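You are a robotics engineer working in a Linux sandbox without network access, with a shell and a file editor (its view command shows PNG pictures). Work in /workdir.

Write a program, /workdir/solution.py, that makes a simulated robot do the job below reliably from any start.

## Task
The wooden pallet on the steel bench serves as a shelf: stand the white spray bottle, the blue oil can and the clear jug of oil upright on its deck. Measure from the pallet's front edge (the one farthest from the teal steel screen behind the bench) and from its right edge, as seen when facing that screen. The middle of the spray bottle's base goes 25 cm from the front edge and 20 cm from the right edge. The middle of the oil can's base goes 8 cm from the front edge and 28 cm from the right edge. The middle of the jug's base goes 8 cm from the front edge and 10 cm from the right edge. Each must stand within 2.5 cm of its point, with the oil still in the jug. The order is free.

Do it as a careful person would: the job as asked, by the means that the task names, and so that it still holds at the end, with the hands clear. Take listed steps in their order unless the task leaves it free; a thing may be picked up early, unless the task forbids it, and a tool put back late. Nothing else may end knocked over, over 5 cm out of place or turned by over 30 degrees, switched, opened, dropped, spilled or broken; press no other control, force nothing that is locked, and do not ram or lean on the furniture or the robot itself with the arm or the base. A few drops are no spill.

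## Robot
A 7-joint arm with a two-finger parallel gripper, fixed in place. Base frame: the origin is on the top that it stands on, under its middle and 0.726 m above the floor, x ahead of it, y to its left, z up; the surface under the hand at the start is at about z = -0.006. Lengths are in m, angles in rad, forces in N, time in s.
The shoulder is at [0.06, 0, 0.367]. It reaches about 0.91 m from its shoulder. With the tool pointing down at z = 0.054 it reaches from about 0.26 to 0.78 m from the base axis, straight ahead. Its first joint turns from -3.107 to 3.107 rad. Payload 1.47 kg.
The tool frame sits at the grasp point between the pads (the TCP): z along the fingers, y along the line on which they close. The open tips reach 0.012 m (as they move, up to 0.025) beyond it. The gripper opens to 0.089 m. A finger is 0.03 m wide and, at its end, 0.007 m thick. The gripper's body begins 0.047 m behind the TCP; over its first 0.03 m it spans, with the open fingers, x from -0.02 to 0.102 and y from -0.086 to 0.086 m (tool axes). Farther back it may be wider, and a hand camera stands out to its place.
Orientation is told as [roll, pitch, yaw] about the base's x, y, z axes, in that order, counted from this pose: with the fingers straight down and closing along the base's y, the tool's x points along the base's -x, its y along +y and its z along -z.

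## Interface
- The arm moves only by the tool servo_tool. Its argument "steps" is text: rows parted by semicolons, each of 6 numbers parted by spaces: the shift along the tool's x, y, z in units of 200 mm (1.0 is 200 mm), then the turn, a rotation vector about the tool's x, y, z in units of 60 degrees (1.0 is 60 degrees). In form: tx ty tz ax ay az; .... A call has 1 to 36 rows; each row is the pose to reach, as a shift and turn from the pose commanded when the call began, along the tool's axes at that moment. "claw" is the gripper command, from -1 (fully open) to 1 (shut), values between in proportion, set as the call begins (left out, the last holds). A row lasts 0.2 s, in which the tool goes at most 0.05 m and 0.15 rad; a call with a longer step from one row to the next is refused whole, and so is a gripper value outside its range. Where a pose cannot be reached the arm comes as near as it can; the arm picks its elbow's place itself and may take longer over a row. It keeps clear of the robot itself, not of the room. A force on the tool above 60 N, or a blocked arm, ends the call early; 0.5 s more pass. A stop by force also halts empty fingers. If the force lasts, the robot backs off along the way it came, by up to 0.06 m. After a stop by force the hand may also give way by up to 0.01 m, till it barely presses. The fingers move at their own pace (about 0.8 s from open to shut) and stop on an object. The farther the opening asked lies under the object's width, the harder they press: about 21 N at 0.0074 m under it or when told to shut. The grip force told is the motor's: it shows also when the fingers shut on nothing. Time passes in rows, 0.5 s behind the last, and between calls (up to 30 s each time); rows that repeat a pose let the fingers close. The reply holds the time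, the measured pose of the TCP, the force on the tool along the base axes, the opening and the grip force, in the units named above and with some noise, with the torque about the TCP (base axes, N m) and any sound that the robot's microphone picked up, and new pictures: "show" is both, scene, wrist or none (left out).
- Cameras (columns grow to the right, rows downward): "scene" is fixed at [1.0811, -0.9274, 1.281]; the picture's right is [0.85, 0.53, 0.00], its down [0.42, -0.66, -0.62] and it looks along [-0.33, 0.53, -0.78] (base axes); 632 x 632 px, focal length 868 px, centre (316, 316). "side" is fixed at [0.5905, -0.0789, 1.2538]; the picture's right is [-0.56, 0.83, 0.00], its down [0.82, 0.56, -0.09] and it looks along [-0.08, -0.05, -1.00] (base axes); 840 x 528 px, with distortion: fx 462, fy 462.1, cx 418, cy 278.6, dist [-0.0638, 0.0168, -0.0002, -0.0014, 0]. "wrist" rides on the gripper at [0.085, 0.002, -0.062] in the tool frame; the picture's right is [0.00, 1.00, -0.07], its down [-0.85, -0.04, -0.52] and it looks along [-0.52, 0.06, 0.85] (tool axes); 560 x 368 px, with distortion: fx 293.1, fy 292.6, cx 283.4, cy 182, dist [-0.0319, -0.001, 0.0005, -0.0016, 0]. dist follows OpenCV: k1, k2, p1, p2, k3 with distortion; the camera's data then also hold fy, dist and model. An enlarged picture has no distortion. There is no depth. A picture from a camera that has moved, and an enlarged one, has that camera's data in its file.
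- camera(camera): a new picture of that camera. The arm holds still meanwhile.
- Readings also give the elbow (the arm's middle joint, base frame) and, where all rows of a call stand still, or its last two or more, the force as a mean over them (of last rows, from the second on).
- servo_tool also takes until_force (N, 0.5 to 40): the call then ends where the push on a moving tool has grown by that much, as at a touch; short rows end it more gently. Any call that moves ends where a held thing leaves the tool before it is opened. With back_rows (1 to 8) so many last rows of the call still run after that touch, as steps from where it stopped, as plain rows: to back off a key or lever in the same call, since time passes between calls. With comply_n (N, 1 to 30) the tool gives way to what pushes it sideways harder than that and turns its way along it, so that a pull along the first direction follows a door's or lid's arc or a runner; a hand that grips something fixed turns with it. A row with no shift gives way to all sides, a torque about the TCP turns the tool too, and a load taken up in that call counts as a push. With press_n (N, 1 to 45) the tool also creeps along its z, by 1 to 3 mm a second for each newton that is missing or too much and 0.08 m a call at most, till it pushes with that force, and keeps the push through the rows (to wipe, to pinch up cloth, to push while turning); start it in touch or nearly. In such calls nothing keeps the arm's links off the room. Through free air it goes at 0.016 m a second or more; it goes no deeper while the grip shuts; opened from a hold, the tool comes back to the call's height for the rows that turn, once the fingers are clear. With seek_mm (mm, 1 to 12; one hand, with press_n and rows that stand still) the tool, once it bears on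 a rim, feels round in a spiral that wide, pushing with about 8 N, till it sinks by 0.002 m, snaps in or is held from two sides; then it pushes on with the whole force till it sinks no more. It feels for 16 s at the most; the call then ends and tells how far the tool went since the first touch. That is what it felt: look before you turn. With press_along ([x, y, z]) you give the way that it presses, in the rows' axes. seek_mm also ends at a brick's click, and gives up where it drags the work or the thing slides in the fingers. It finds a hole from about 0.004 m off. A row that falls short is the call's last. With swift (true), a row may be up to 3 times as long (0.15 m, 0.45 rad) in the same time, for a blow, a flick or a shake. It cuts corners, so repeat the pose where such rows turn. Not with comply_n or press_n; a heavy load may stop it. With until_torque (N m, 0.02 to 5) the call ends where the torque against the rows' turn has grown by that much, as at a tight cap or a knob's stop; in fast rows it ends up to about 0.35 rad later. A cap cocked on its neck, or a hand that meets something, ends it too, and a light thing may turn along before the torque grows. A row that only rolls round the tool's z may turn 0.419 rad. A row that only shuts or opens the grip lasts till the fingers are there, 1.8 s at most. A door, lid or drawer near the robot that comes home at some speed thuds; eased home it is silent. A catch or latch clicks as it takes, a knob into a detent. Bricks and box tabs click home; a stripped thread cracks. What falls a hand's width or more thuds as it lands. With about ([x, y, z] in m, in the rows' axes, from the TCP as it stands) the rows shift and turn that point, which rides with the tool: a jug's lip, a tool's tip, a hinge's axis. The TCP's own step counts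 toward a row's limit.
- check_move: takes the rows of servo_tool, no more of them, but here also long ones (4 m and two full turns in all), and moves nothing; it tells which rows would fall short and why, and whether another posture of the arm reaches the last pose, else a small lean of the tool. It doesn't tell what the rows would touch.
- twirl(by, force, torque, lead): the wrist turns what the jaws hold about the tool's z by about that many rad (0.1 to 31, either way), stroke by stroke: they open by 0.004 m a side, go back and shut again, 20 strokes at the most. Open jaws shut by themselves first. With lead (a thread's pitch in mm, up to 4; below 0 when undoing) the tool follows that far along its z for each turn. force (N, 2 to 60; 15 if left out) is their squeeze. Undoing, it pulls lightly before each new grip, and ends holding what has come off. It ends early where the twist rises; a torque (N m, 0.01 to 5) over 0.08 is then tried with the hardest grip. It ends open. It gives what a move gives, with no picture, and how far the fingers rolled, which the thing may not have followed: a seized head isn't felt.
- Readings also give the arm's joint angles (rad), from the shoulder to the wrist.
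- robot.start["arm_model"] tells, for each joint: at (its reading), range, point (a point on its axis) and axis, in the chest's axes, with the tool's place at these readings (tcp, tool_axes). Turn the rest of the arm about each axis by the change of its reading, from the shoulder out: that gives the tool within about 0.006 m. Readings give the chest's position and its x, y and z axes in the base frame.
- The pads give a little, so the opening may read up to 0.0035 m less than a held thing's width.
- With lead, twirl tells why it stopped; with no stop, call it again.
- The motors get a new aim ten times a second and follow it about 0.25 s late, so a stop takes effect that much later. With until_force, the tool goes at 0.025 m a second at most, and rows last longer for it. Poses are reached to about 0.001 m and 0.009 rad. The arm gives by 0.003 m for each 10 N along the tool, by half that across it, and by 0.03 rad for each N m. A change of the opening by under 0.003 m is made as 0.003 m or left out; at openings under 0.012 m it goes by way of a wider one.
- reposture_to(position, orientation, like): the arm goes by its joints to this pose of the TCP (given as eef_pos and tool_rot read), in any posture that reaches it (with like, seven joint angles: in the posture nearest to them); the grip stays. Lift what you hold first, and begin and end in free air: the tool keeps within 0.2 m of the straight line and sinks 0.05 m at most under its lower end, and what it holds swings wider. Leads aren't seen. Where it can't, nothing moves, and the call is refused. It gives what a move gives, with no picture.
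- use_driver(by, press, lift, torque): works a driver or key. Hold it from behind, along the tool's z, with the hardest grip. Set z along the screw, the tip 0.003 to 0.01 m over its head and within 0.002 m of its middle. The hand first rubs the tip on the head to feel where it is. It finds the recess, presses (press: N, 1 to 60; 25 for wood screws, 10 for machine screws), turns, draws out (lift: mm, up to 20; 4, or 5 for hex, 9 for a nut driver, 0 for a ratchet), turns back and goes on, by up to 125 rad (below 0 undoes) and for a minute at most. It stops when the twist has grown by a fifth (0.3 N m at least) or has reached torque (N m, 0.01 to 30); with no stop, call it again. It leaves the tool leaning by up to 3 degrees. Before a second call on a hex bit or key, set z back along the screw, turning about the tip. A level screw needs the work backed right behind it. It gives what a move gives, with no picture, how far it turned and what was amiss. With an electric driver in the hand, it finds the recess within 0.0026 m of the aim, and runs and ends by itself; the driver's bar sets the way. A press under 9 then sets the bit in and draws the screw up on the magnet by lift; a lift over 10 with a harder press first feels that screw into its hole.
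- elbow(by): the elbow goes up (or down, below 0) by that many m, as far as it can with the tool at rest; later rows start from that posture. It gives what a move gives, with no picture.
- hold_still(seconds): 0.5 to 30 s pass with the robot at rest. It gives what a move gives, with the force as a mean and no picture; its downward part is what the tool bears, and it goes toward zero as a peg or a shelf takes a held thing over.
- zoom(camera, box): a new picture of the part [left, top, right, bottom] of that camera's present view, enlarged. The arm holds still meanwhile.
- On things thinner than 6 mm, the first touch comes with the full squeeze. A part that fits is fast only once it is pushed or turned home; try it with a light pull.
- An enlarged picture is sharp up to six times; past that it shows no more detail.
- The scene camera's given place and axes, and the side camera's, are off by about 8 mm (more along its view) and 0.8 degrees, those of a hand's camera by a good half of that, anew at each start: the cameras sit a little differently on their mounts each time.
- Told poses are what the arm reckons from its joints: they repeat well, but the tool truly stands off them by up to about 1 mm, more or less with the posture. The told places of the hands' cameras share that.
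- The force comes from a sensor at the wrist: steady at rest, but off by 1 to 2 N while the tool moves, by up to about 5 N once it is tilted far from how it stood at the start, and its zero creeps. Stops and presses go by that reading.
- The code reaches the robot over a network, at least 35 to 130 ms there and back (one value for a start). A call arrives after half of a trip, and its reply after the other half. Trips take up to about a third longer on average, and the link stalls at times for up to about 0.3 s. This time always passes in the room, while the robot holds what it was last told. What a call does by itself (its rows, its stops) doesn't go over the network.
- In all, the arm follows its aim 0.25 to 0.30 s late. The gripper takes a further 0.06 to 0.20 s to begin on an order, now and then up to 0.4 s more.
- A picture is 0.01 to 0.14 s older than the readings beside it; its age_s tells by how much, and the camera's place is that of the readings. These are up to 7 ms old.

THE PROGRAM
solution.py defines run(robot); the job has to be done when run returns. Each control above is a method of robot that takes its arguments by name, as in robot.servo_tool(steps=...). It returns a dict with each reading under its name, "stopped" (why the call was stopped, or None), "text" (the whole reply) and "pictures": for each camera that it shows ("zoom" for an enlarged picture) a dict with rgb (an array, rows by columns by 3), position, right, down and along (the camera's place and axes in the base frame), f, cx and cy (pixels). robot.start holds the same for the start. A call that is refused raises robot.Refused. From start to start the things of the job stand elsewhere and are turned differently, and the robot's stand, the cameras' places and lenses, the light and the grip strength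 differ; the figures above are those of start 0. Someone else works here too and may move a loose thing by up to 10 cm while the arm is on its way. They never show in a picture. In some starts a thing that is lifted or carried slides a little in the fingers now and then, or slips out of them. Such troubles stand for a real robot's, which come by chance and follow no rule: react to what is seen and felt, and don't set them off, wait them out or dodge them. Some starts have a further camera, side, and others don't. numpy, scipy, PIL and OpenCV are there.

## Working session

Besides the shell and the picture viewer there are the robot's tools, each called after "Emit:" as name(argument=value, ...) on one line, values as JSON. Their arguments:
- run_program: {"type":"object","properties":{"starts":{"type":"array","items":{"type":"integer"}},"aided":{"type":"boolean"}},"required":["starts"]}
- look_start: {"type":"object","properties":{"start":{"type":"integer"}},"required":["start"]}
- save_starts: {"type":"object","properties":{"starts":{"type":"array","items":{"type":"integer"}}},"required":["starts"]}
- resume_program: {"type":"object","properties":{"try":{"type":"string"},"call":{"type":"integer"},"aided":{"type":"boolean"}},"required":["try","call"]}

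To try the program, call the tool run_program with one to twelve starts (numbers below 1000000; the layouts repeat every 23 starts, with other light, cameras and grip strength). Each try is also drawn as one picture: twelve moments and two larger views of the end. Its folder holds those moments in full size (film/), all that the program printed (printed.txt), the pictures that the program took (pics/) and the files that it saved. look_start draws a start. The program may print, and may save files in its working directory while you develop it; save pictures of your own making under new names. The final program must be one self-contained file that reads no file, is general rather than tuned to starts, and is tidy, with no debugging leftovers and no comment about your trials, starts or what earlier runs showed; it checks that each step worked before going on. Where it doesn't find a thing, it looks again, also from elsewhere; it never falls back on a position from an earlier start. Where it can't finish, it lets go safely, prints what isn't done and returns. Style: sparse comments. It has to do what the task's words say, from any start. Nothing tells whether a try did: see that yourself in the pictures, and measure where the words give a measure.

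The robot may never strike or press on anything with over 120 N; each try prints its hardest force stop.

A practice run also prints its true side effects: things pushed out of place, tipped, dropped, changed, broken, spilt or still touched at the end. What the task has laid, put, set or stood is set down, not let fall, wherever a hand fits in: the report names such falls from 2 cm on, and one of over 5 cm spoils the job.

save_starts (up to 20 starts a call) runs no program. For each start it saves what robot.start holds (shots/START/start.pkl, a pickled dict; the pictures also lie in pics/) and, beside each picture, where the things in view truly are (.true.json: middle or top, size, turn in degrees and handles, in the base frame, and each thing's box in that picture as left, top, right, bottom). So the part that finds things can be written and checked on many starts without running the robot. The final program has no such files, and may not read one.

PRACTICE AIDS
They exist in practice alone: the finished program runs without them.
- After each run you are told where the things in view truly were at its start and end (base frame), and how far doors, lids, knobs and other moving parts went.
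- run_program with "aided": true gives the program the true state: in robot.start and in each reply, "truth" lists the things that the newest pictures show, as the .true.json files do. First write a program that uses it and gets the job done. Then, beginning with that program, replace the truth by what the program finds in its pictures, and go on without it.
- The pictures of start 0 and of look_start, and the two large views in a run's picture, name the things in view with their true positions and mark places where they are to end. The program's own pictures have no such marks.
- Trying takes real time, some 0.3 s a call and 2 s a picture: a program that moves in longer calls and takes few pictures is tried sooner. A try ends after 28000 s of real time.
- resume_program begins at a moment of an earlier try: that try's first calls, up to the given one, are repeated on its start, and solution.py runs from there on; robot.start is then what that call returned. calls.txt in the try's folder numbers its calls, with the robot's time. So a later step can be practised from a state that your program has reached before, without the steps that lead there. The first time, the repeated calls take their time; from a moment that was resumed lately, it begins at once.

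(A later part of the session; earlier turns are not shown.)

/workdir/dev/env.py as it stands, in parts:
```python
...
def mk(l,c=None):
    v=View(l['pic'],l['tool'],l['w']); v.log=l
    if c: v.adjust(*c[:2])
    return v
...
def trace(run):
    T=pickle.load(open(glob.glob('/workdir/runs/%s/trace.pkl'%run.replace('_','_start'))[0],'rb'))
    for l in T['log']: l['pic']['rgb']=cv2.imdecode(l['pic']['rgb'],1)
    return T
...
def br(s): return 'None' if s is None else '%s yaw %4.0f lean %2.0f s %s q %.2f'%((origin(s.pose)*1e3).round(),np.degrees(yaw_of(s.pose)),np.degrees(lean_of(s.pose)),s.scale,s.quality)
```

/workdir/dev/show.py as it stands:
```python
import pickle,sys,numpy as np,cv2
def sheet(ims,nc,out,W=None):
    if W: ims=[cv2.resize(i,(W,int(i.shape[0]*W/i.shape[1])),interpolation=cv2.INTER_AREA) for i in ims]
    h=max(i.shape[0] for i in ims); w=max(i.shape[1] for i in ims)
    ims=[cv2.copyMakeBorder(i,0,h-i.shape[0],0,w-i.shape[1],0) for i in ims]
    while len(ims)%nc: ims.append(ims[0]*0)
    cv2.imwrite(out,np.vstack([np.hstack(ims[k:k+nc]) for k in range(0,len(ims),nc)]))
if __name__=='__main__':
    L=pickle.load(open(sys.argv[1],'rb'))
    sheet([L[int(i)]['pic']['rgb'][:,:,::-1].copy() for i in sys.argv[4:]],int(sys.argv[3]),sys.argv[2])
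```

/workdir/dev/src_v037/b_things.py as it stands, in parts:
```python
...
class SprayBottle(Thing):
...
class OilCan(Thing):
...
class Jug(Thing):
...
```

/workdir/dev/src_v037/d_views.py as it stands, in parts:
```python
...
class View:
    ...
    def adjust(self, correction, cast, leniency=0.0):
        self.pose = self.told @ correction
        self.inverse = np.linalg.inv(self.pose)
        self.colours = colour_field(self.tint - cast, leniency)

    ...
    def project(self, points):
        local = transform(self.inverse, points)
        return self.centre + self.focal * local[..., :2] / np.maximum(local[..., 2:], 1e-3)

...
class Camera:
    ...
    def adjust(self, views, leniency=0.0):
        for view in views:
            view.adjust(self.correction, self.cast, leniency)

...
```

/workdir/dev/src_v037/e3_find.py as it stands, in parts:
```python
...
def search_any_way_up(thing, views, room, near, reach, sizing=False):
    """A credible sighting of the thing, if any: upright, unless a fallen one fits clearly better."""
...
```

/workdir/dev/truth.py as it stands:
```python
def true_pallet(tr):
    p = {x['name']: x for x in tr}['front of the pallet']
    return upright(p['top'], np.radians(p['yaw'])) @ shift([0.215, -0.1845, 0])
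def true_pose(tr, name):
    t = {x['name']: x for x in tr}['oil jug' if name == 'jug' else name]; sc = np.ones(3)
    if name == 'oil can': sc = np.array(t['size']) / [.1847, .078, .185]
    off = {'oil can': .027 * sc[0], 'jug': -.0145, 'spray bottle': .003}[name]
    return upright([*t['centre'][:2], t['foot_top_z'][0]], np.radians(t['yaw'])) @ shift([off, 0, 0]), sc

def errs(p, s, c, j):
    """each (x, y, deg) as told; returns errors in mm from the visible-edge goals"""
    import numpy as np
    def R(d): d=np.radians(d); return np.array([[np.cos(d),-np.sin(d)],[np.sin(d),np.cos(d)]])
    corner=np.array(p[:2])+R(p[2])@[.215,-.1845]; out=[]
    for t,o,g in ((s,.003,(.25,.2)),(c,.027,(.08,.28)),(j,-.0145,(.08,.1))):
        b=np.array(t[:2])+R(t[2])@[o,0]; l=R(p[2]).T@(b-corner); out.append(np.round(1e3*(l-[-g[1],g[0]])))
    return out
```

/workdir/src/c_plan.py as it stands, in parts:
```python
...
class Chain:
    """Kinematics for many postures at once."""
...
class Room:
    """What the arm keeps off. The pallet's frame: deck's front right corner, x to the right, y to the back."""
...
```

```bash
cd /workdir && cat src/d_views.py src/e3_find.py; ls -d runs/*038* */038* 2>/dev/null; cat dev/notes.sh
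```

```text
# ---------------------------------------------------------------- the hand camera

def camera_pose(picture):
    rotation = Rotation.from_matrix(np.array([picture["right"], picture["down"], picture["along"]]).T)
    return make_pose(rotation.as_matrix(), picture["position"])


def sample(image, pixels, blending=cv2.INTER_LINEAR):
    flat = pixels.reshape(-1, 2).astype(np.float32)
    padded = np.pad(flat, ((0, 1024 - len(flat) % 1024), (0, 0))).reshape(-1, 1024, 2)
    values = cv2.remap(image, padded, None, blending)
    return values.reshape(-1, *image.shape[2:])[:len(flat)].reshape(pixels.shape[:-1] + image.shape[2:])


def blurred(image, sigma):
    return cv2.GaussianBlur(image, (0, 0), sigma)


def tints(rgb):
    """Log brightness, warmth (red over blue) and greenness. A colour cast only shifts them."""
    red, green, blue = np.moveaxis(np.log(rgb.astype(np.float32) + 4), -1, 0)
    return np.stack([(red + green + blue) / 3, red - blue, green - (red + blue) / 2], axis=-1)


def edge_field(rgb):
    """Edges as vectors at twice their angle, about 1 long however strong their contrast."""
    image = blurred(np.log(rgb.astype(np.float32) + 40), 0.7)
    dx, dy = (cv2.Sobel(image, -1, *order, scale=1 / 8) for order in ((1, 0), (0, 1)))
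    energy = (dx ** 2 + dy ** 2).sum(2)
    field = np.dstack([(dx ** 2 - dy ** 2).sum(2), 2 * (dx * dy).sum(2)])
    return field / (2.2 * blurred(energy, 2.5) + 3 * np.median(energy))[..., None]


def colour_field(tint, leniency):
    """By colour, how much each pixel is like it, from -1 to 1."""
    light, warmth, green = np.moveaxis(tint, -1, 0)

    def within(*margins):
        return np.clip(np.min(margins, axis=0) + leniency, -1, 1)

    like = {"white": within((0.16 - np.abs(warmth + 0.03)) / 0.05, (0.11 - np.abs(green)) / 0.03, (light - 4.4) / 0.25),
            "green": within((green - 0.21) / 0.06, (0.45 - np.abs(warmth)) / 0.1, (light - 3.2) / 0.3),
            "blue": within((-warmth - green - 0.56) / 0.12, (0.11 - green) / 0.05, (light - 2.9) / 0.3),
            "oil": within((warmth - 0.48) / 0.12, (green - 0.16) / 0.05, (4.7 - light) / 0.2)}
    like["wood"] = (np.tanh(2 * (light - 4.5)) + np.tanh(6 * warmth)) / 2
    like["label"] = np.maximum(like["white"], like["green"])
    return {colour: np.ascontiguousarray(image, np.float32) for colour, image in like.items()}


class View:
    def __init__(self, picture, tool, opening):
        self.rgb = np.ascontiguousarray(picture["rgb"], np.uint8)
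        self.focal = picture["f"]
        self.centre = np.array([picture["cx"], picture["cy"]]) - 0.5
        if picture.get("dist") is not None:
            lens, ideal = (np.array([[self.focal, 0, self.centre[0]], [0, fy, self.centre[1]], [0, 0, 1]])
                           for fy in (picture["fy"], self.focal))
            self.rgb = cv2.undistort(self.rgb, lens, np.array(picture["dist"]), None, ideal)
        self.tool, self.opening, self.told = tool, opening, camera_pose(picture)
        self.tint = tints(blurred(self.rgb.astype(np.float32), 0.8))
        self.adjust(np.eye(4), np.zeros(3))

        free = np.pad(np.ones(np.subtract(self.rgb.shape[:2], 8), np.float32), 4)
        for side in (1, -1):
            finger = [(x, side * (opening / 2 + y), z) for x in (-0.02, 0.02)
                      for y, z in ((-0.005, 0.028), (0.013, 0.028), (-0.012, -0.05), (0.045, -0.05))]
            outline = self.project(transform(tool, np.array(finger)))
            cv2.fillConvexPoly(free, cv2.convexHull(outline.astype(np.int32)), 0)
        self.free = free
        self.raw_edges = edge_field(self.rgb)
        edges = self.raw_edges * free[..., None]
        self.edges = {"sharp": edges, "soft": 2.5 * blurred(edges, 2.5)}

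    def adjust(self, correction, cast, leniency=0.0):
        self.pose = self.told @ correction
        self.inverse = np.linalg.inv(self.pose)
        self.colours = colour_field(self.tint - cast, leniency)

    def edge_match(self, edges, strokes, colour=None):
        """How well strokes (..., 2, 3) run along edges of the picture, with the colour on their right alone."""
        ends = self.project(strokes.reshape(-1, 3)).reshape(strokes.shape[:-1] + (2,))
        middles, ways = (ends[..., 0, :] + ends[..., 1, :]) / 2, ends[..., 1, :] - ends[..., 0, :]
        dx, dy = np.moveaxis(ways, -1, 0) / (np.hypot(ways[..., 0], ways[..., 1]) + 1e-9)
        found = sample(edges, middles)
        match = found[..., 0] * (dy ** 2 - dx ** 2) - found[..., 1] * 2 * dx * dy
        if colour in self.colours:
            right = 2.5 * np.stack([-dy, dx], axis=-1)
            match += (sample(self.colours[colour], middles + right) - sample(self.colours[colour], middles - right)) / 4
        return match

    def project(self, points):
        local = transform(self.inverse, points)
        return self.centre + self.focal * local[..., :2] / np.maximum(local[..., 2:], 1e-3)

    def rays(self, pixels):
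        return np.c_[(pixels - self.centre) / self.focal, np.ones(len(pixels))] @ self.pose[:3, :3].T

    def on_level(self, pixels, height):
        rays = self.rays(pixels)
        return origin(self.pose) + rays * ((height - self.pose[2, 3]) / np.minimum(rays[:, 2], -1e-3))[:, None]


class Camera:
    def __init__(self, robot, arm):
        self.robot, self.arm = robot, arm
        self.lens = robot.start["pictures"]["wrist"]
        self.mount = np.linalg.inv(arm.tool) @ camera_pose(self.lens)
        self.correction, self.cast = np.eye(4), np.zeros(3)

    def adjust(self, views, leniency=0.0):
        for view in views:
            view.adjust(self.correction, self.cast, leniency)

    def view(self, half_angle=None):
        """A picture, enlarged to reach this far (as a tangent) above and below its middle."""
        height, width = self.lens["rgb"].shape[:2]
        share = 1.0 if half_angle is None else 2 * half_angle * self.lens["f"] / height
        if share > 0.9:
            picture = self.robot.camera(camera="wrist")["pictures"]["wrist"]
        else:
            box = [round(size * (1 + way * share) / 2) for way in (-1, 1) for size in (width, height)]
            picture = self.robot.zoom(camera="wrist", box=box)["pictures"]["zoom"]
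        view = View(picture, self.arm.tool, self.arm.opening)
        self.adjust([view])
        return view


# ---------------------------------------------------------------- finding the things

@dataclass
class Sighting:
    pose: np.ndarray
    scale: np.ndarray
    quality: float = 0.0


def stretched(poses, scales):
    return poses * np.concatenate([scales, np.ones(scales.shape[:-1] + (1,))], axis=-1)[..., None, :]


def outline(thing, pose, view, spacing):
    """By colour, strokes in the thing's frame along the borders that the view should show."""
    parts = sorted(thing.parts, key=lambda part: -transform(view.inverse @ pose, part[1])[:, 2].mean())
    colours = np.array([""] + [colour for colour, _ in parts])
    paint, loops = np.zeros(view.free.shape, np.uint8), []
    for number, (_, corners) in enumerate(parts, 1):
        pixels = view.project(transform(pose, corners)).clip(-2000, 2000).astype(np.float32)
        hull = cv2.convexHull(pixels, returnPoints=False)[:, 0]
        cv2.fillConvexPoly(paint, np.round(pixels[hull]).astype(np.int32), number)
        hull = np.r_[hull, hull[0]]
        run = np.r_[0, np.cumsum(np.linalg.norm(np.diff(pixels[hull], axis=0), axis=1))]
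        pitch = spacing * view.focal / max(0.05, transform(view.inverse @ pose, corners)[:, 2].mean())
        stops = np.linspace(0, run[-1], 4 + int(run[-1] / pitch))
        loops.append(np.array([np.interp(stops, run, values) for values in corners[hull].T]).T)

    found = {}
    for number, loop in enumerate(loops, 1):
        pixels = view.project(transform(pose, loop))
        middles, right = (pixels[1:] + pixels[:-1]) / 2, unit(np.diff(pixels, axis=0))[:, ::-1] * [-1, 1]
        inside, outside = (sample(paint, middles + reach * right, cv2.INTER_NEAREST) for reach in (1, -2.5))
        shown = (inside == number) & (colours[outside] != colours[number])
        found.setdefault(colours[number], []).append(np.stack([loop[:-1], loop[1:]], axis=1)[shown])
    found = {colour: np.vstack(strokes) for colour, strokes in found.items()}
    found.update({colour: strokes[::round(spacing / 0.004)] for colour, strokes in thing.lines.items()})
    return {colour: strokes[sample(view.free, view.project(transform(pose, strokes[:, 0]))) > 0.5]
            for colour, strokes in found.items()}


def refine(thing, views, sighting, reach, tilting=False, sizing=False, rounds=10):
    """Shift and turn the sighting by about reach, till its outline lies on the edges in the views."""
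    kind, spacing = ("soft", 0.008) if reach > 0.003 else ("sharp", 0.004)
    outlines = [outline(thing, stretched(sighting.pose, sighting.scale), view, spacing) for view in views]
    count = sum(len(strokes) for borders in outlines for strokes in borders.values())
    pivot = transform(sighting.pose, np.array([thing.middle]) * UP)[0]

    def changed(changes):
        return (shift(pivot + changes[..., :3]) @ turn(changes[..., 3:6]) @ shift(-pivot) @ sighting.pose,
                sighting.scale + changes[..., [6, 7, 6]])

    def score(changes):
        poses, scales = changed(changes)
        match = sum(view.edge_match(view.edges[kind], posed(stretched(poses, scales), strokes), colour).sum(1)
                    for view, borders in zip(views, outlines) for colour, strokes in borders.items())
        return match / max(count, 0.2 / spacing) - 4 * ((scales - 1) ** 2).sum(1)

    spread = reach * np.array([1, 1, tilting, 8 * tilting, 8 * tilting, 14, 5 * sizing, 7 * sizing])
    change, quality = climb(score, spread, draws=40 * rounds, rounds=rounds, brood=80)
    return Sighting(*changed(change), quality)


def rough_poses(thing, views, room, standing, near, reach):
    """Unlike poses, best first, in which the thing's colours cover like colours in the views."""
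    random = np.random.default_rng(0)
    points, normals, colours = thing.facets
    points, extremes, middle = points * thing.scale, thing.extremes * thing.scale, np.array([thing.middle])
    groups = {colour: colours == colour for colour in np.unique(colours) if colour in views[0].colours}
    wobble = np.array([0, 0, 1] if standing else [1, 1, 1])

    def seated(poses, levels):
        return shift(np.outer(levels - transform(poses, extremes)[..., 2].min(1), UP)) @ poses

    def cover(poses):
        totals = dict.fromkeys(groups, 0.0)
        for view, (colour, group) in product(views, groups.items()):
            toward = unit(np.einsum("ni,nij->nj", origin(view.pose) - transform(poses, middle)[:, 0], poses[:, :3, :3]))
            facing = np.abs(toward @ normals[group].T) if colour == "oil" else np.maximum(0, toward @ normals[group].T)
            pixels = view.project(transform(poses, points[group]))
            like = sample(view.colours[colour], pixels) * sample(view.free, pixels)
            totals[colour] += (facing * np.maximum(like, -0.3)).mean(1)
        return sum(np.sign(total) * np.sqrt(np.abs(total)) for total in totals.values())

    poses, levels = [np.zeros((0, 4, 4))], [np.zeros(0)]
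    for view, (colour, group) in product(views, groups.items()):
        pixels = np.argwhere(blurred(view.colours[colour] * view.free, 1) > 0.2)[:, ::-1]
        if not len(pixels):
            continue
        count = (4000 if standing else 12000) // len(groups)
        yaw, roll = random.uniform(-np.pi, np.pi, (2, count))
        lean = np.radians(random.uniform(10, 150, count).clip(0, 90)) * wobble[0]
        level = room.pallet[2, 3] - PALLET_HEIGHT * random.integers(2, size=count)
        drawn = seated(turn(np.outer(yaw, UP)) @ turn(np.outer(lean, [1, 0, 0])) @ turn(np.outer(roll, UP)), level)
        anchors = transform(drawn, random.choice(points[group], (count, 1)))[:, 0]
        drawn = shift(view.on_level(random.choice(pixels, count), anchors[:, 2]) - anchors) @ drawn
        middles = transform(drawn, middle / 2)[:, 0]
        possible = ((np.abs(room.ground(middles) - level) < 0.01) & (room.gap(middles, True) > 0)
                    & (np.linalg.norm((middles - near)[:, :2], axis=1) < reach))
        poses.append(drawn[possible])
        levels.append(level[possible])
    poses, levels = np.vstack(poses), np.hstack(levels)
    if not len(poses):
        return []
    scores = cover(poses)
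    kept = np.argsort(-scores)[:300]
    poses, levels, scores = poses[kept], levels[kept], scores[kept]
    for size in np.linspace(1, 0.3, 15 if standing else 40):
        middles = transform(poses, middle / 2)[:, 0]
        move, spin = size * random.standard_normal((2, len(poses), 3))
        young = seated(shift(middles + 0.01 * move) @ turn(0.22 * spin * wobble) @ shift(-middles) @ poses, levels)
        young_scores = cover(young)
        better = young_scores > scores
        poses[better], scores[better] = young[better], young_scores[better]

    places, distinct = transform(poses, extremes), []
    for k in np.argsort(-scores):
        if scores[k] > 0 and all(np.linalg.norm(places[k] - places[j], axis=1).max() > 0.035 for j in distinct):
            distinct.append(k)
    return poses[distinct[:24]]


def rim_poses(thing, views, room, near, reach):
    """Upright poses in which the thing's rim lies on edges in the views, whatever the colours."""
    axis = np.arange(-reach, reach, 0.006)
    spots = (near + np.dstack([*np.meshgrid(axis, axis), np.zeros((len(axis), len(axis)))])).reshape(-1, 3)
    spots[:, 2] = room.ground(spots)
    spots = spots[room.gap(spots + 0.05 * UP, True) > 0.03]
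    rim, scores = thing.lines["rim"][::5], np.zeros(len(spots))
    for view in views:
        shown = np.flatnonzero(sample(view.free, view.project(spots + rim.mean(axis=(0, 1)))))
        for part in np.split(shown, range(5000, len(shown), 5000)):
            scores[part] += view.edge_match(view.edges["soft"], spots[part, None, None] + rim).mean(1)
    poses = []
    while len(poses) < 10 and len(spots):
        best = spots[np.argmax(scores)]
        poses.append(shift(best))
        apart = np.linalg.norm(spots - best, axis=1) > 0.04
        spots, scores = spots[apart], scores[apart]
    return poses


def search(thing, views, room, near, reach, standing=True, sizing=False):
    """The best sighting of the thing within reach of a point, if any."""
    def tried(poses):
        return [refine(thing, views, Sighting(pose, thing.scale), 0.009, not standing, rounds=3) for pose in poses]

    def best_refined(sightings, count, reach):
        sightings = sorted(sightings, key=lambda sighting: -sighting.quality)[:count]
        return [refine(thing, views, sighting, reach, not standing, sizing) for sighting in sightings]

    sightings = tried(rough_poses(thing, views, room, standing, near, reach))
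    if thing.pose is not None and standing != thing.fallen():
        sightings += tried([thing.pose])
    if "rim" in thing.lines:
        sightings += tried(rim_poses(thing, views, room, near, reach))
    if not sightings:
        return None
    sightings = best_refined(best_refined(sightings, 6, 0.008), 4, 0.003)
    leader = max(sightings, key=lambda sighting: sighting.quality)
    turned = tried(leader.pose @ turn(np.outer(np.radians(range(20, 360, 20)), UP)))
    sightings += best_refined(best_refined(turned, 4, 0.005), 3, 0.003)
    return best_refined(best_refined(sightings, 2, 0.002), 1, 0.001)[0]


def search_any_way_up(thing, views, room, near, reach, sizing=False):
    """A credible sighting of the thing, if any: upright, unless a fallen one fits clearly better."""
    best = search(thing, views, room, near, reach, sizing=sizing)
    fallen = search(thing, views, room, near, reach, standing=False) if thing.may_lie else None
    if fallen and lean_of(fallen.pose) > FALLEN_LEAN and (not best or fallen.quality > best.quality + 0.06):
        best = fallen
    return best if best and best.quality > thing.least_quality else None


def has_moved(thing, view, room, must_show=False):
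    in_view = sample(view.free, view.project(transform(thing.pose, thing.coarse_skin))).mean() > 0.8
    if not (in_view or must_show):
        return False
    here = refine(thing, [view], Sighting(thing.pose, thing.scale), 0.0015, rounds=5)
    if must_show and here.quality < 0.22:
        return True
    if thing.fallen():
        return False
    found = search(thing, [view], room, origin(thing.pose), 0.15)
    return bool(found and found.quality > max(thing.least_quality, here.quality + 0.12)
                and np.linalg.norm(origin(found.pose) - origin(thing.pose)) > (0.008 if must_show else 0.03))
runs/038_start1029
runs/038_start1029
runs/038_start3467
runs/038_start3467
runs/038_start3490
runs/038_start3490
grep -v -e 'has_moved.*False' -e '      search' -e ' measure ' -e 'plan_carry.*cost' /workdir/runs/$(echo $1 | sed s/_/_start/)/notes.txt | sed 's/spray bottle/spray/; s/servo_tool/sv/; s/hold_still/hs/; s/oil can/can/; s/  */ /g' | cut -c1-170
```

```bash
cd /workdir && ls runs/038_start3467/pics | head -70; cat dev/env.py; cat dev/tre.py; grep -n "least_quality\|leniency" src/b_things.py
```

```text
000_scene.json
000_scene.png
000_side.json
000_side.png
000_wrist.json
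000_wrist.png
006_wrist.json
006_wrist.png
009_wrist.json
009_wrist.png
011_wrist.json
011_wrist.png
014_wrist.json
014_wrist.png
016_wrist.json
016_wrist.png
025_zoom.json
025_zoom.png
030_zoom.json
030_zoom.png
032_zoom.json
032_zoom.png
036_zoom.json
036_zoom.png
040_zoom.json
040_zoom.png
045_wrist.json
045_wrist.png
047_wrist.json
047_wrist.png
053_wrist.json
053_wrist.png
056_wrist.json
056_wrist.png
059_wrist.json
059_wrist.png
061_wrist.json
061_wrist.png
064_wrist.json
064_wrist.png
066_wrist.json
066_wrist.png
068_wrist.json
068_wrist.png
072_wrist.json
072_wrist.png
074_wrist.json
074_wrist.png
079_wrist.json
079_wrist.png
082_wrist.json
082_wrist.png
090_zoom.json
090_zoom.png
093_zoom.json
093_zoom.png
097_wrist.json
097_wrist.png
099_wrist.json
099_wrist.png
101_wrist.json
101_wrist.png
103_wrist.json
103_wrist.png
106_wrist.json
106_wrist.png
108_wrist.json
108_wrist.png
110_wrist.json
110_wrist.png
import pickle,glob,sys,time,os
sys.path.insert(0,'/workdir/dev')
from show import sheet
exec(''.join(open(f).read() for f in sorted(glob.glob('/workdir/src/[a-e]*.py'))))
exec(open('/workdir/dev/truth.py').read())
np.set_printoptions(precision=2,suppress=True,linewidth=200)
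LOGS=sorted(p for p in glob.glob('/workdir/runs/*/log.pkl') if p.split('/')[-2][:3]>='008' and '008_start5' not in p and '008_start13' not in p)
def load(p): return [l for l in pickle.load(open(p,'rb')) if l['cam']=='wrist']
def nm(p): return p.split('/')[-2].replace('_start','_')
def mk(l,c=None):
    v=View(l['pic'],l['tool'],l['w']); v.log=l
    if c: v.adjust(*c[:2])
    return v
def calib(p,redo=False):
    f=p.replace('log.pkl','cal.pkl')
    if os.path.exists(f) and not redo: return pickle.load(open(f,'rb'))
    L=load(p); S=[mk(l) for l in L if l['tag']=='survey'][:5]; P=[mk(l) for l in L if l['tag']=='pallet']
    p0,q0=spot_pallet(S); c=mount_correction(S+P)
    for v in S+P: v.adjust(c,np.zeros(3))
    p1,q1=fit_pallet(P,p0); r=(c,colour_cast(S+P,p1),p1,p0,q0,q1); pickle.dump(r,open(f,'wb')); return r
def trace(run):
    T=pickle.load(open(glob.glob('/workdir/runs/%s/trace.pkl'%run.replace('_','_start'))[0],'rb'))
    for l in T['log']: l['pic']['rgb']=cv2.imdecode(l['pic']['rgb'],1)
    return T
def ol(v,t,s,K=400): return draw(v,t,s.pose,s.scale,K=K,cols=np.vstack(list(outline(t,stretched(s.pose,s.scale),v,.004).values())))
def br(s): return 'None' if s is None else '%s yaw %4.0f lean %2.0f s %s q %.2f'%((origin(s.pose)*1e3).round(),np.degrees(yaw_of(s.pose)),np.degrees(lean_of(s.pose)),s.scale,s.quality)
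# replay all 2-view measurements of traced runs with the present code and compare with what was logged
exec(open('/workdir/dev/env.py').read())
TH=[SprayBottle(),OilCan(),Jug()]
def replay(run,names,len_=0,cast=0,most=99):
    T=trace(run); L=T['log']; ch=Chain(T['start']); k=8; n=0
    while k+2<len(L) and n<most:
        l=L[k]; t=[t for t in TH if l['tag']=='measure '+t.name]
        if not t or L[k+1]['tag']!=l['tag']: k+=1; continue
        t=t[0]
        for x,(p,s) in zip(TH,l['things']): x.pose,x.scale=p,s
        if t.name in names and t.pose is not None:
            V=[mk(x) for x in L[k:k+2]]
            for v in V: v.adjust(T['cal'][0],T['cal'][1]+cast,len_)
            s=search_any_way_up(t,V,Room(ch,T['cal'][2],TH,t),t.point(t.middle),.25,True); was=L[k+2]['things'][TH.index(t)][0]; n+=1
            print(run,k,t.name,br(s),'| logged', 'unchanged' if was is t.pose else was is not None and s is not None and '%.0f mm %.0f deg'%(1e3*np.linalg.norm(origin(was)-origin(s.pose)),np.degrees(np.linalg.norm(turn_between(was,s.pose)))),flush=True)
        k+=2
exec(sys.argv[1])
81:    least_quality = 0.0  # of a credible sighting
89:        self.leniency = 0.0  # toward its colours
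123:    least_quality = 0.45
156:    least_quality = 0.38
193:    least_quality = 0.26
```

```bash
cd /workdir && cat > /tmp/a.py <<'E'
exec(open('/workdir/dev/env.py').read())
T=trace('038_3467'); L=T['log']
print(T['cal'][1])
ims=[]
for k in (3,4,13,33,34):
    v=mk(L[k]); v.adjust(T['cal'][0],T['cal'][1],0)
    p=v.project(np.array([[0.1,0.355,0.05]]))[0]
    print(k,L[k]['tag'],p)
    b=((v.colours['blue']+1)*127).astype(np.uint8)
    ims.append(np.hstack([cv2.resize(v.rgb,(560,368)),cv2.resize(np.dstack([b]*3),(560,368))]))
    x,y=p.astype(int)
    if 0<x<v.rgb.shape[1] and 0<y<v.rgb.shape[0]:
        t=(v.tint-T['cal'][1])[max(0,y-30):y+30,max(0,x-30):x+30].reshape(-1,3)
        m=t[t[:,1]<-0.3]
        print(len(m),np.percentile(m,[10,50,90],axis=0) if len(m) else '')
cv2.imwrite('/tmp/a.png',np.vstack(ims)[...,::-1])
E
OMP_NUM_THREADS=1 python3 /tmp/a.py
```

```text
[0.   0.04 0.02]
3 find_pallet/survey [160.7  282.22]
0 
4 find_pallet/survey [244.46 252.03]
538 [[ 4.07 -0.79 -0.18]
 [ 4.29 -0.63 -0.15]
 [ 4.49 -0.36 -0.09]]
13 measure oil can/sweep [242.37 137.82]
1221 [[ 3.95 -0.84 -0.17]
 [ 4.31 -0.69 -0.15]
 [ 4.52 -0.41 -0.09]]
33 measure oil can [278.23 175.56]
1942 [[ 4.16 -0.93 -0.08]
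 [ 4.39 -0.78 -0.05]
 [ 4.55 -0.61 -0.03]]
34 measure jug [274.74 989.87]
```

View /tmp/a.png

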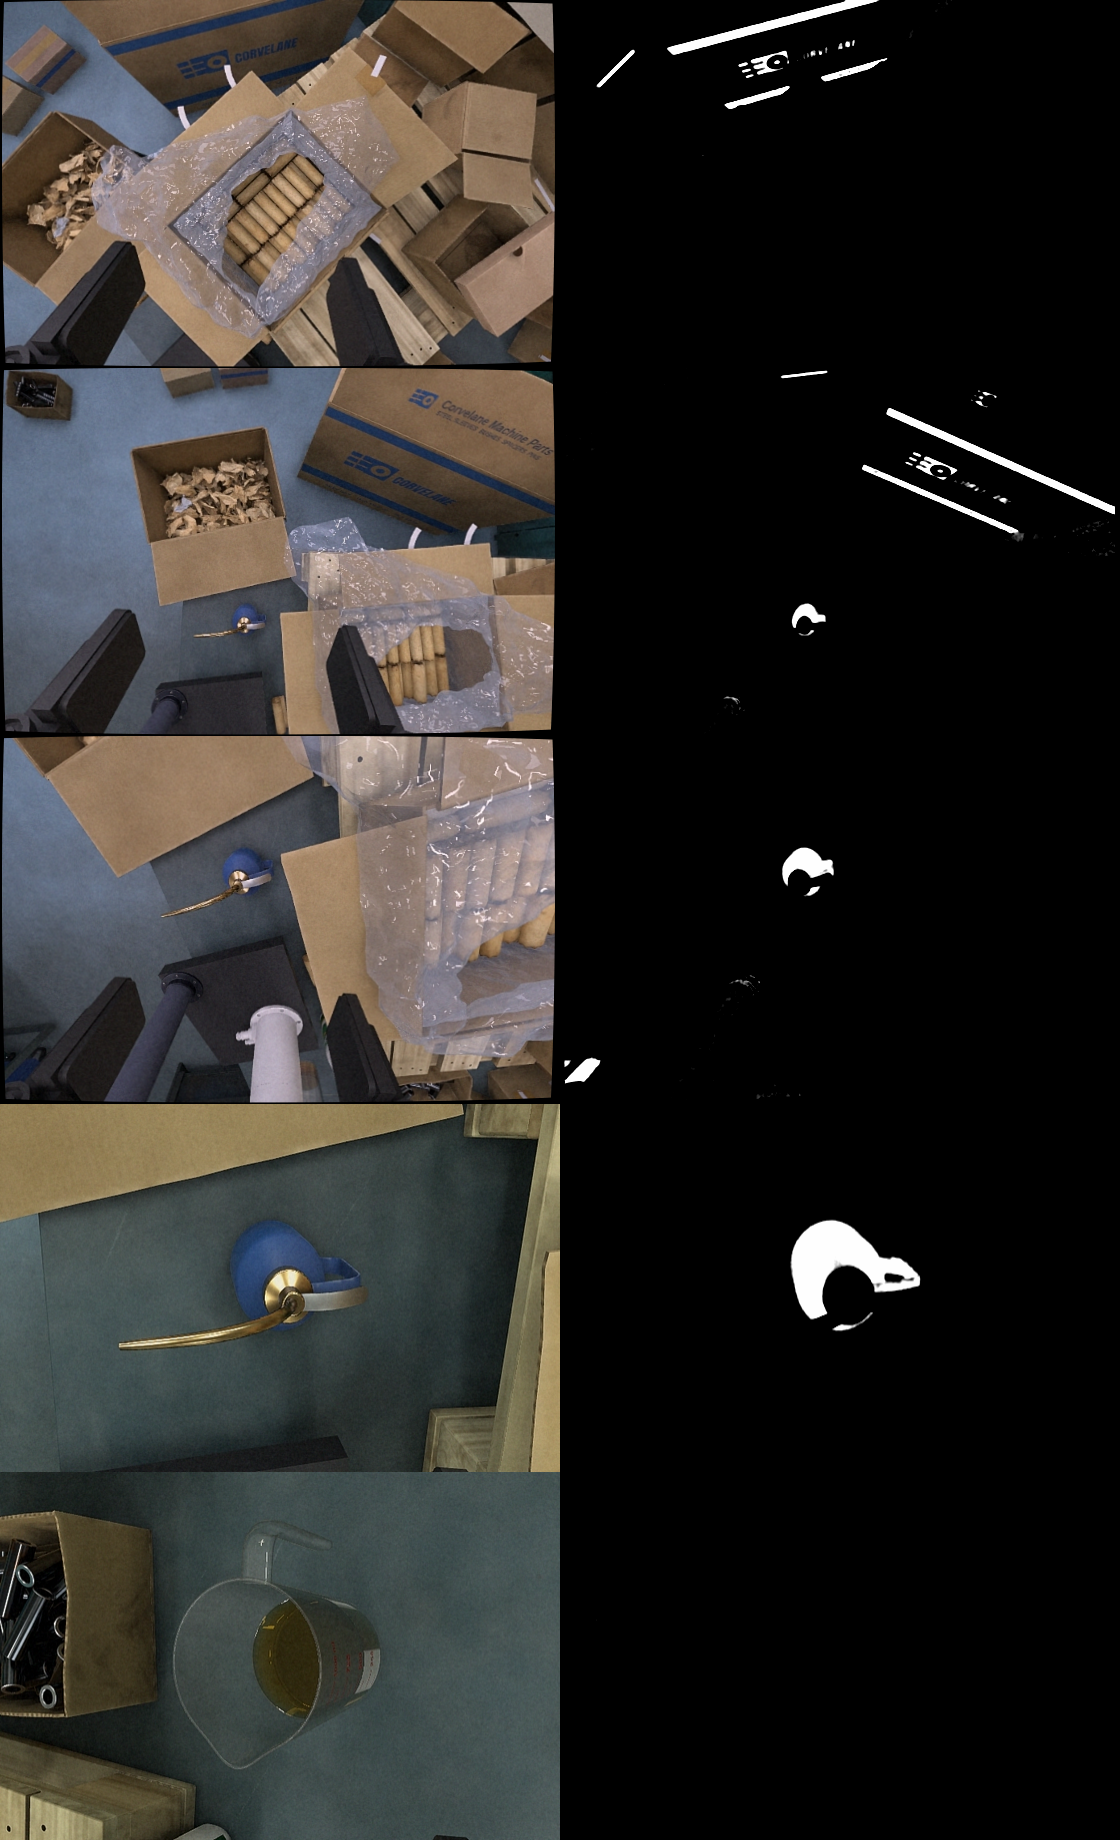

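```bash
cd /workdir && cat > /tmp/a.py <<'E'
exec(open('/workdir/dev/env.py').read())
TH=[SprayBottle(),OilCan(),Jug()]
T=trace(sys.argv[1]); L=T['log']; ch=Chain(T['start'])
for k,l in enumerate(L[:20]):
    if not ('survey' in l['tag'] or 'sweep' in l['tag']): continue
    v=mk(l); v.adjust(T['cal'][0],T['cal'][1],0)
    for t in TH:
        t0=time.time()
        s=search_any_way_up(t,[v],Room(ch,T['cal'][2],TH,t),ch.shoulder,1.2)
        if s: print(k,l['tag'],t.name,br(s),'%.1fs'%(time.time()-t0),flush=True)
E
OMP_NUM_THREADS=1 python3 /tmp/a.py 038_3467 > /tmp/a1.txt & OMP_NUM_THREADS=1 python3 /tmp/a.py 037_2319 > /tmp/a2.txt; wait; cat /tmp/a1.txt; echo; cat /tmp/a2.txt; sh dev/notes.sh 037_2319 | head -16
```

```text
0 find_pallet/survey spray bottle [ 181. -165.   -6.] yaw  -98 lean  0 s [1. 1. 1.] q 0.94 2.2s
0 find_pallet/survey jug [  42. -392.   -6.] yaw  135 lean  0 s [1. 1. 1.] q 0.52 1.8s
1 find_pallet/survey spray bottle [ 30. -64.  11.] yaw -101 lean 40 s [1. 1. 1.] q 1.19 2.2s
2 find_pallet/survey spray bottle [ 270. -752.   53.] yaw  -35 lean 54 s [1. 1. 1.] q 0.73 1.9s
2 find_pallet/survey oil can [818. 792.  -6.] yaw  -50 lean  0 s [1. 1. 1.] q 0.62 2.4s
2 find_pallet/survey jug [ 478. -345.  124.] yaw  131 lean  0 s [1. 1. 1.] q 0.30 1.3s
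3 find_pallet/survey spray bottle [289. 678.  59.] yaw   81 lean 76 s [1. 1. 1.] q 0.46 2.5s
3 find_pallet/survey oil can [934. 770.  12.] yaw  -42 lean 43 s [1. 1. 1.] q 0.81 1.7s
4 find_pallet/survey spray bottle [301. 522. -60.] yaw  115 lean 39 s [1. 1. 1.] q 0.51 1.8s
4 find_pallet/survey oil can [102. 356.  -6.] yaw   -4 lean  0 s [1. 1. 1.] q 0.56 2.7s
10 measure oil can/sweep spray bottle [ 180. -167.   -6.] yaw   84 lean  0 s [1. 1. 1.] q 0.87 2.0s
10 measure oil can/sweep jug [  42. -390.   -6.] yaw  -98 lean  0 s [1. 1. 1.] q 0.53 1.7s
11 measure oil can/sweep spray bottle [ 180. -165.   -6.] yaw  -97 lean  0 s [1. 1. 1.] q 0.95 2.5s
11 measure oil can/sweep jug [  42. -389.   -6.] yaw  -99 lean  0 s [1. 1. 1.] q 0.52 2.1s
12 measure oil can/sweep spray bottle [ -26. -375.   74.] yaw  -56 lean 59 s [1. 1. 1.] q 0.70 2.6s
12 measure oil can/sweep jug [ -56. -403.   -6.] yaw  -90 lean  0 s [1. 1. 1.] q 0.27 1.6s
13 measure oil can/sweep spray bottle [93. -0. 78.] yaw  110 lean 37 s [1. 1. 1.] q 0.64 2.3s
13 measure oil can/sweep oil can [102. 356.  -6.] yaw   -2 lean  0 s [1. 1. 1.] q 0.56 2.4s
14 measure oil can/survey spray bottle [288. 492. -53.] yaw  -95 lean  8 s [1. 1. 1.] q 0.60 1.9s
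14 measure oil can/survey oil can [102. 356.  -6.] yaw   -3 lean  0 s [1. 1. 1.] q 0.55 2.7s
15 measure oil can/survey spray bottle [289. 677.  57.] yaw   88 lean 76 s [1. 1. 1.] q 0.46 2.4s
15 measure oil can/survey oil can [983. 792. -40.] yaw  -42 lean 42 s [1. 1. 1.] q 0.78 1.6s
16 measure oil can/survey spray bottle [ 103. -178.   -6.] yaw   60 lean  0 s [1. 1. 1.] q 0.54 1.9s
16 measure oil can/survey oil can [880. 491. 160.] yaw  129 lean 121 s [1. 1. 1.] q 0.55 2.5s
16 measure oil can/survey jug [ 477. -345.  124.] yaw  132 lean  0 s [1. 1. 1.] q 0.29 1.2s
17 measure oil can/survey spray bottle [ 180. -166.   -6.] yaw  -97 lean  0 s [1. 1. 1.] q 0.81 2.3s
18 measure oil can/survey spray bottle [ 181. -166.   -6.] yaw  -98 lean  0 s [1. 1. 1.] q 0.93 2.4s
18 measure oil can/survey jug [  41. -392.   -6.] yaw  -98 lean  0 s [1. 1. 1.] q 0.52 1.8s
19 measure oil can/sweep spray bottle [ 181. -167.   -6.] yaw  -97 lean  0 s [1. 1. 1.] q 0.93 2.1s
19 measure oil can/sweep jug [  42. -390.   -6.] yaw  -98 lean  0 s [1. 1. 1.] q 0.55 1.8s

0 find_pallet/survey spray bottle [ 481. -432.  -10.] yaw  138 lean  0 s [1. 1. 1.] q 1.01 2.7s
0 find_pallet/survey oil can [ 577. -631.  -10.] yaw -138 lean  0 s [1. 1. 1.] q 0.60 2.6s
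0 find_pallet/survey jug [ 219. -404.  -10.] yaw  134 lean  0 s [1. 1. 1.] q 0.73 1.9s
1 find_pallet/survey spray bottle [ 482. -433.  -10.] yaw  138 lean  0 s [1. 1. 1.] q 1.26 2.1s
1 find_pallet/survey oil can [ 578. -630.  -10.] yaw -137 lean  0 s [1. 1. 1.] q 0.66 2.6s
1 find_pallet/survey jug [ 218. -405.  -10.] yaw  135 lean  0 s [1. 1. 1.] q 0.67 1.4s
2 find_pallet/survey spray bottle [ 481. -433.  -10.] yaw  138 lean  0 s [1. 1. 1.] q 1.05 2.5s
2 find_pallet/survey oil can [ 578. -632.  -10.] yaw -135 lean  0 s [1. 1. 1.] q 0.92 2.2s
2 find_pallet/survey jug [ 477. -401.  -10.] yaw   96 lean  0 s [1. 1. 1.] q 0.38 1.2s
3 find_pallet/survey oil can [ 160. 1061.  -55.] yaw  140 lean 16 s [1. 1. 1.] q 0.44 1.8s
3 find_pallet/survey jug [ 638. -114.  -10.] yaw  103 lean  0 s [1. 1. 1.] q 0.34 1.1s
 14.2 survey #5 -> 
 14.2 spot_pallet #5 -> [ 0.107 -0.419 0.125] yaw 138.0 q 0.55
 29.9 fit_pallet #8 -> [ 0.107 -0.422 0.12 ] yaw 135.7 q 1.62
 29.9 search spray #8 -> at [ 0.481 -0.432 -0.01 ] yaw 138 lean 0 s [1. 1.] q 1.08
 29.9 search spray #8 -> at [ 0.48 -0.433 -0.01 ] yaw 138 lean 0 s [1. 1.] q 1.09
 29.9 search can #8 -> at [ 0.578 -0.63 -0.01 ] yaw -137 lean 0 s [1. 1.] q 0.66
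 29.9 search can #8 -> at [ 0.58 -0.634 -0.012] yaw -138 lean 1 s [1. 1.] q 0.70
 29.9 search jug #8 -> at [ 0.218 -0.405 -0.01 ] yaw 134 lean 0 s [1. 1.] q 0.70
 65.7 search spray #10 -> at [ 0.481 -0.433 -0.01 ] yaw 138 lean 0 s [1. 0.99] q 1.13
 65.7 search spray #10 -> at [ 0.481 -0.433 -0.009] yaw 138 lean 0 s [1. 1.] q 1.11
 79.4 search can #12 -> at [ 0.579 -0.633 -0.01 ] yaw -137 lean 0 s [0.95 1. ] q 0.90
 79.4 search can #12 -> at [ 0.577 -0.635 -0.015] yaw -138 lean 1 s [1. 1.] q 0.86
 92.8 search jug #14 -> at [ 0.219 -0.406 -0.01 ] yaw 134 lean 0 s [1. 1.] q 0.53
 92.8 plan spray #14 -> cost 1.08 [ 0.003 -0.003 0.206] [-0.422 0.906 -0.035]
 106.1 approach spray sv [0.4987, -0.3713, 0.1958] w 0.0888 g 0.1 F [-1.3, 0.7, -0.1] M [-0.02, 0.0, 0.2]
 109.9 approach spray sv [0.4987, -0.3713, 0.1962] w 0.0453 g 0.1 F [-1.1, 0.8, -0.1] M [-0.02, 0.02, 0.17]
```

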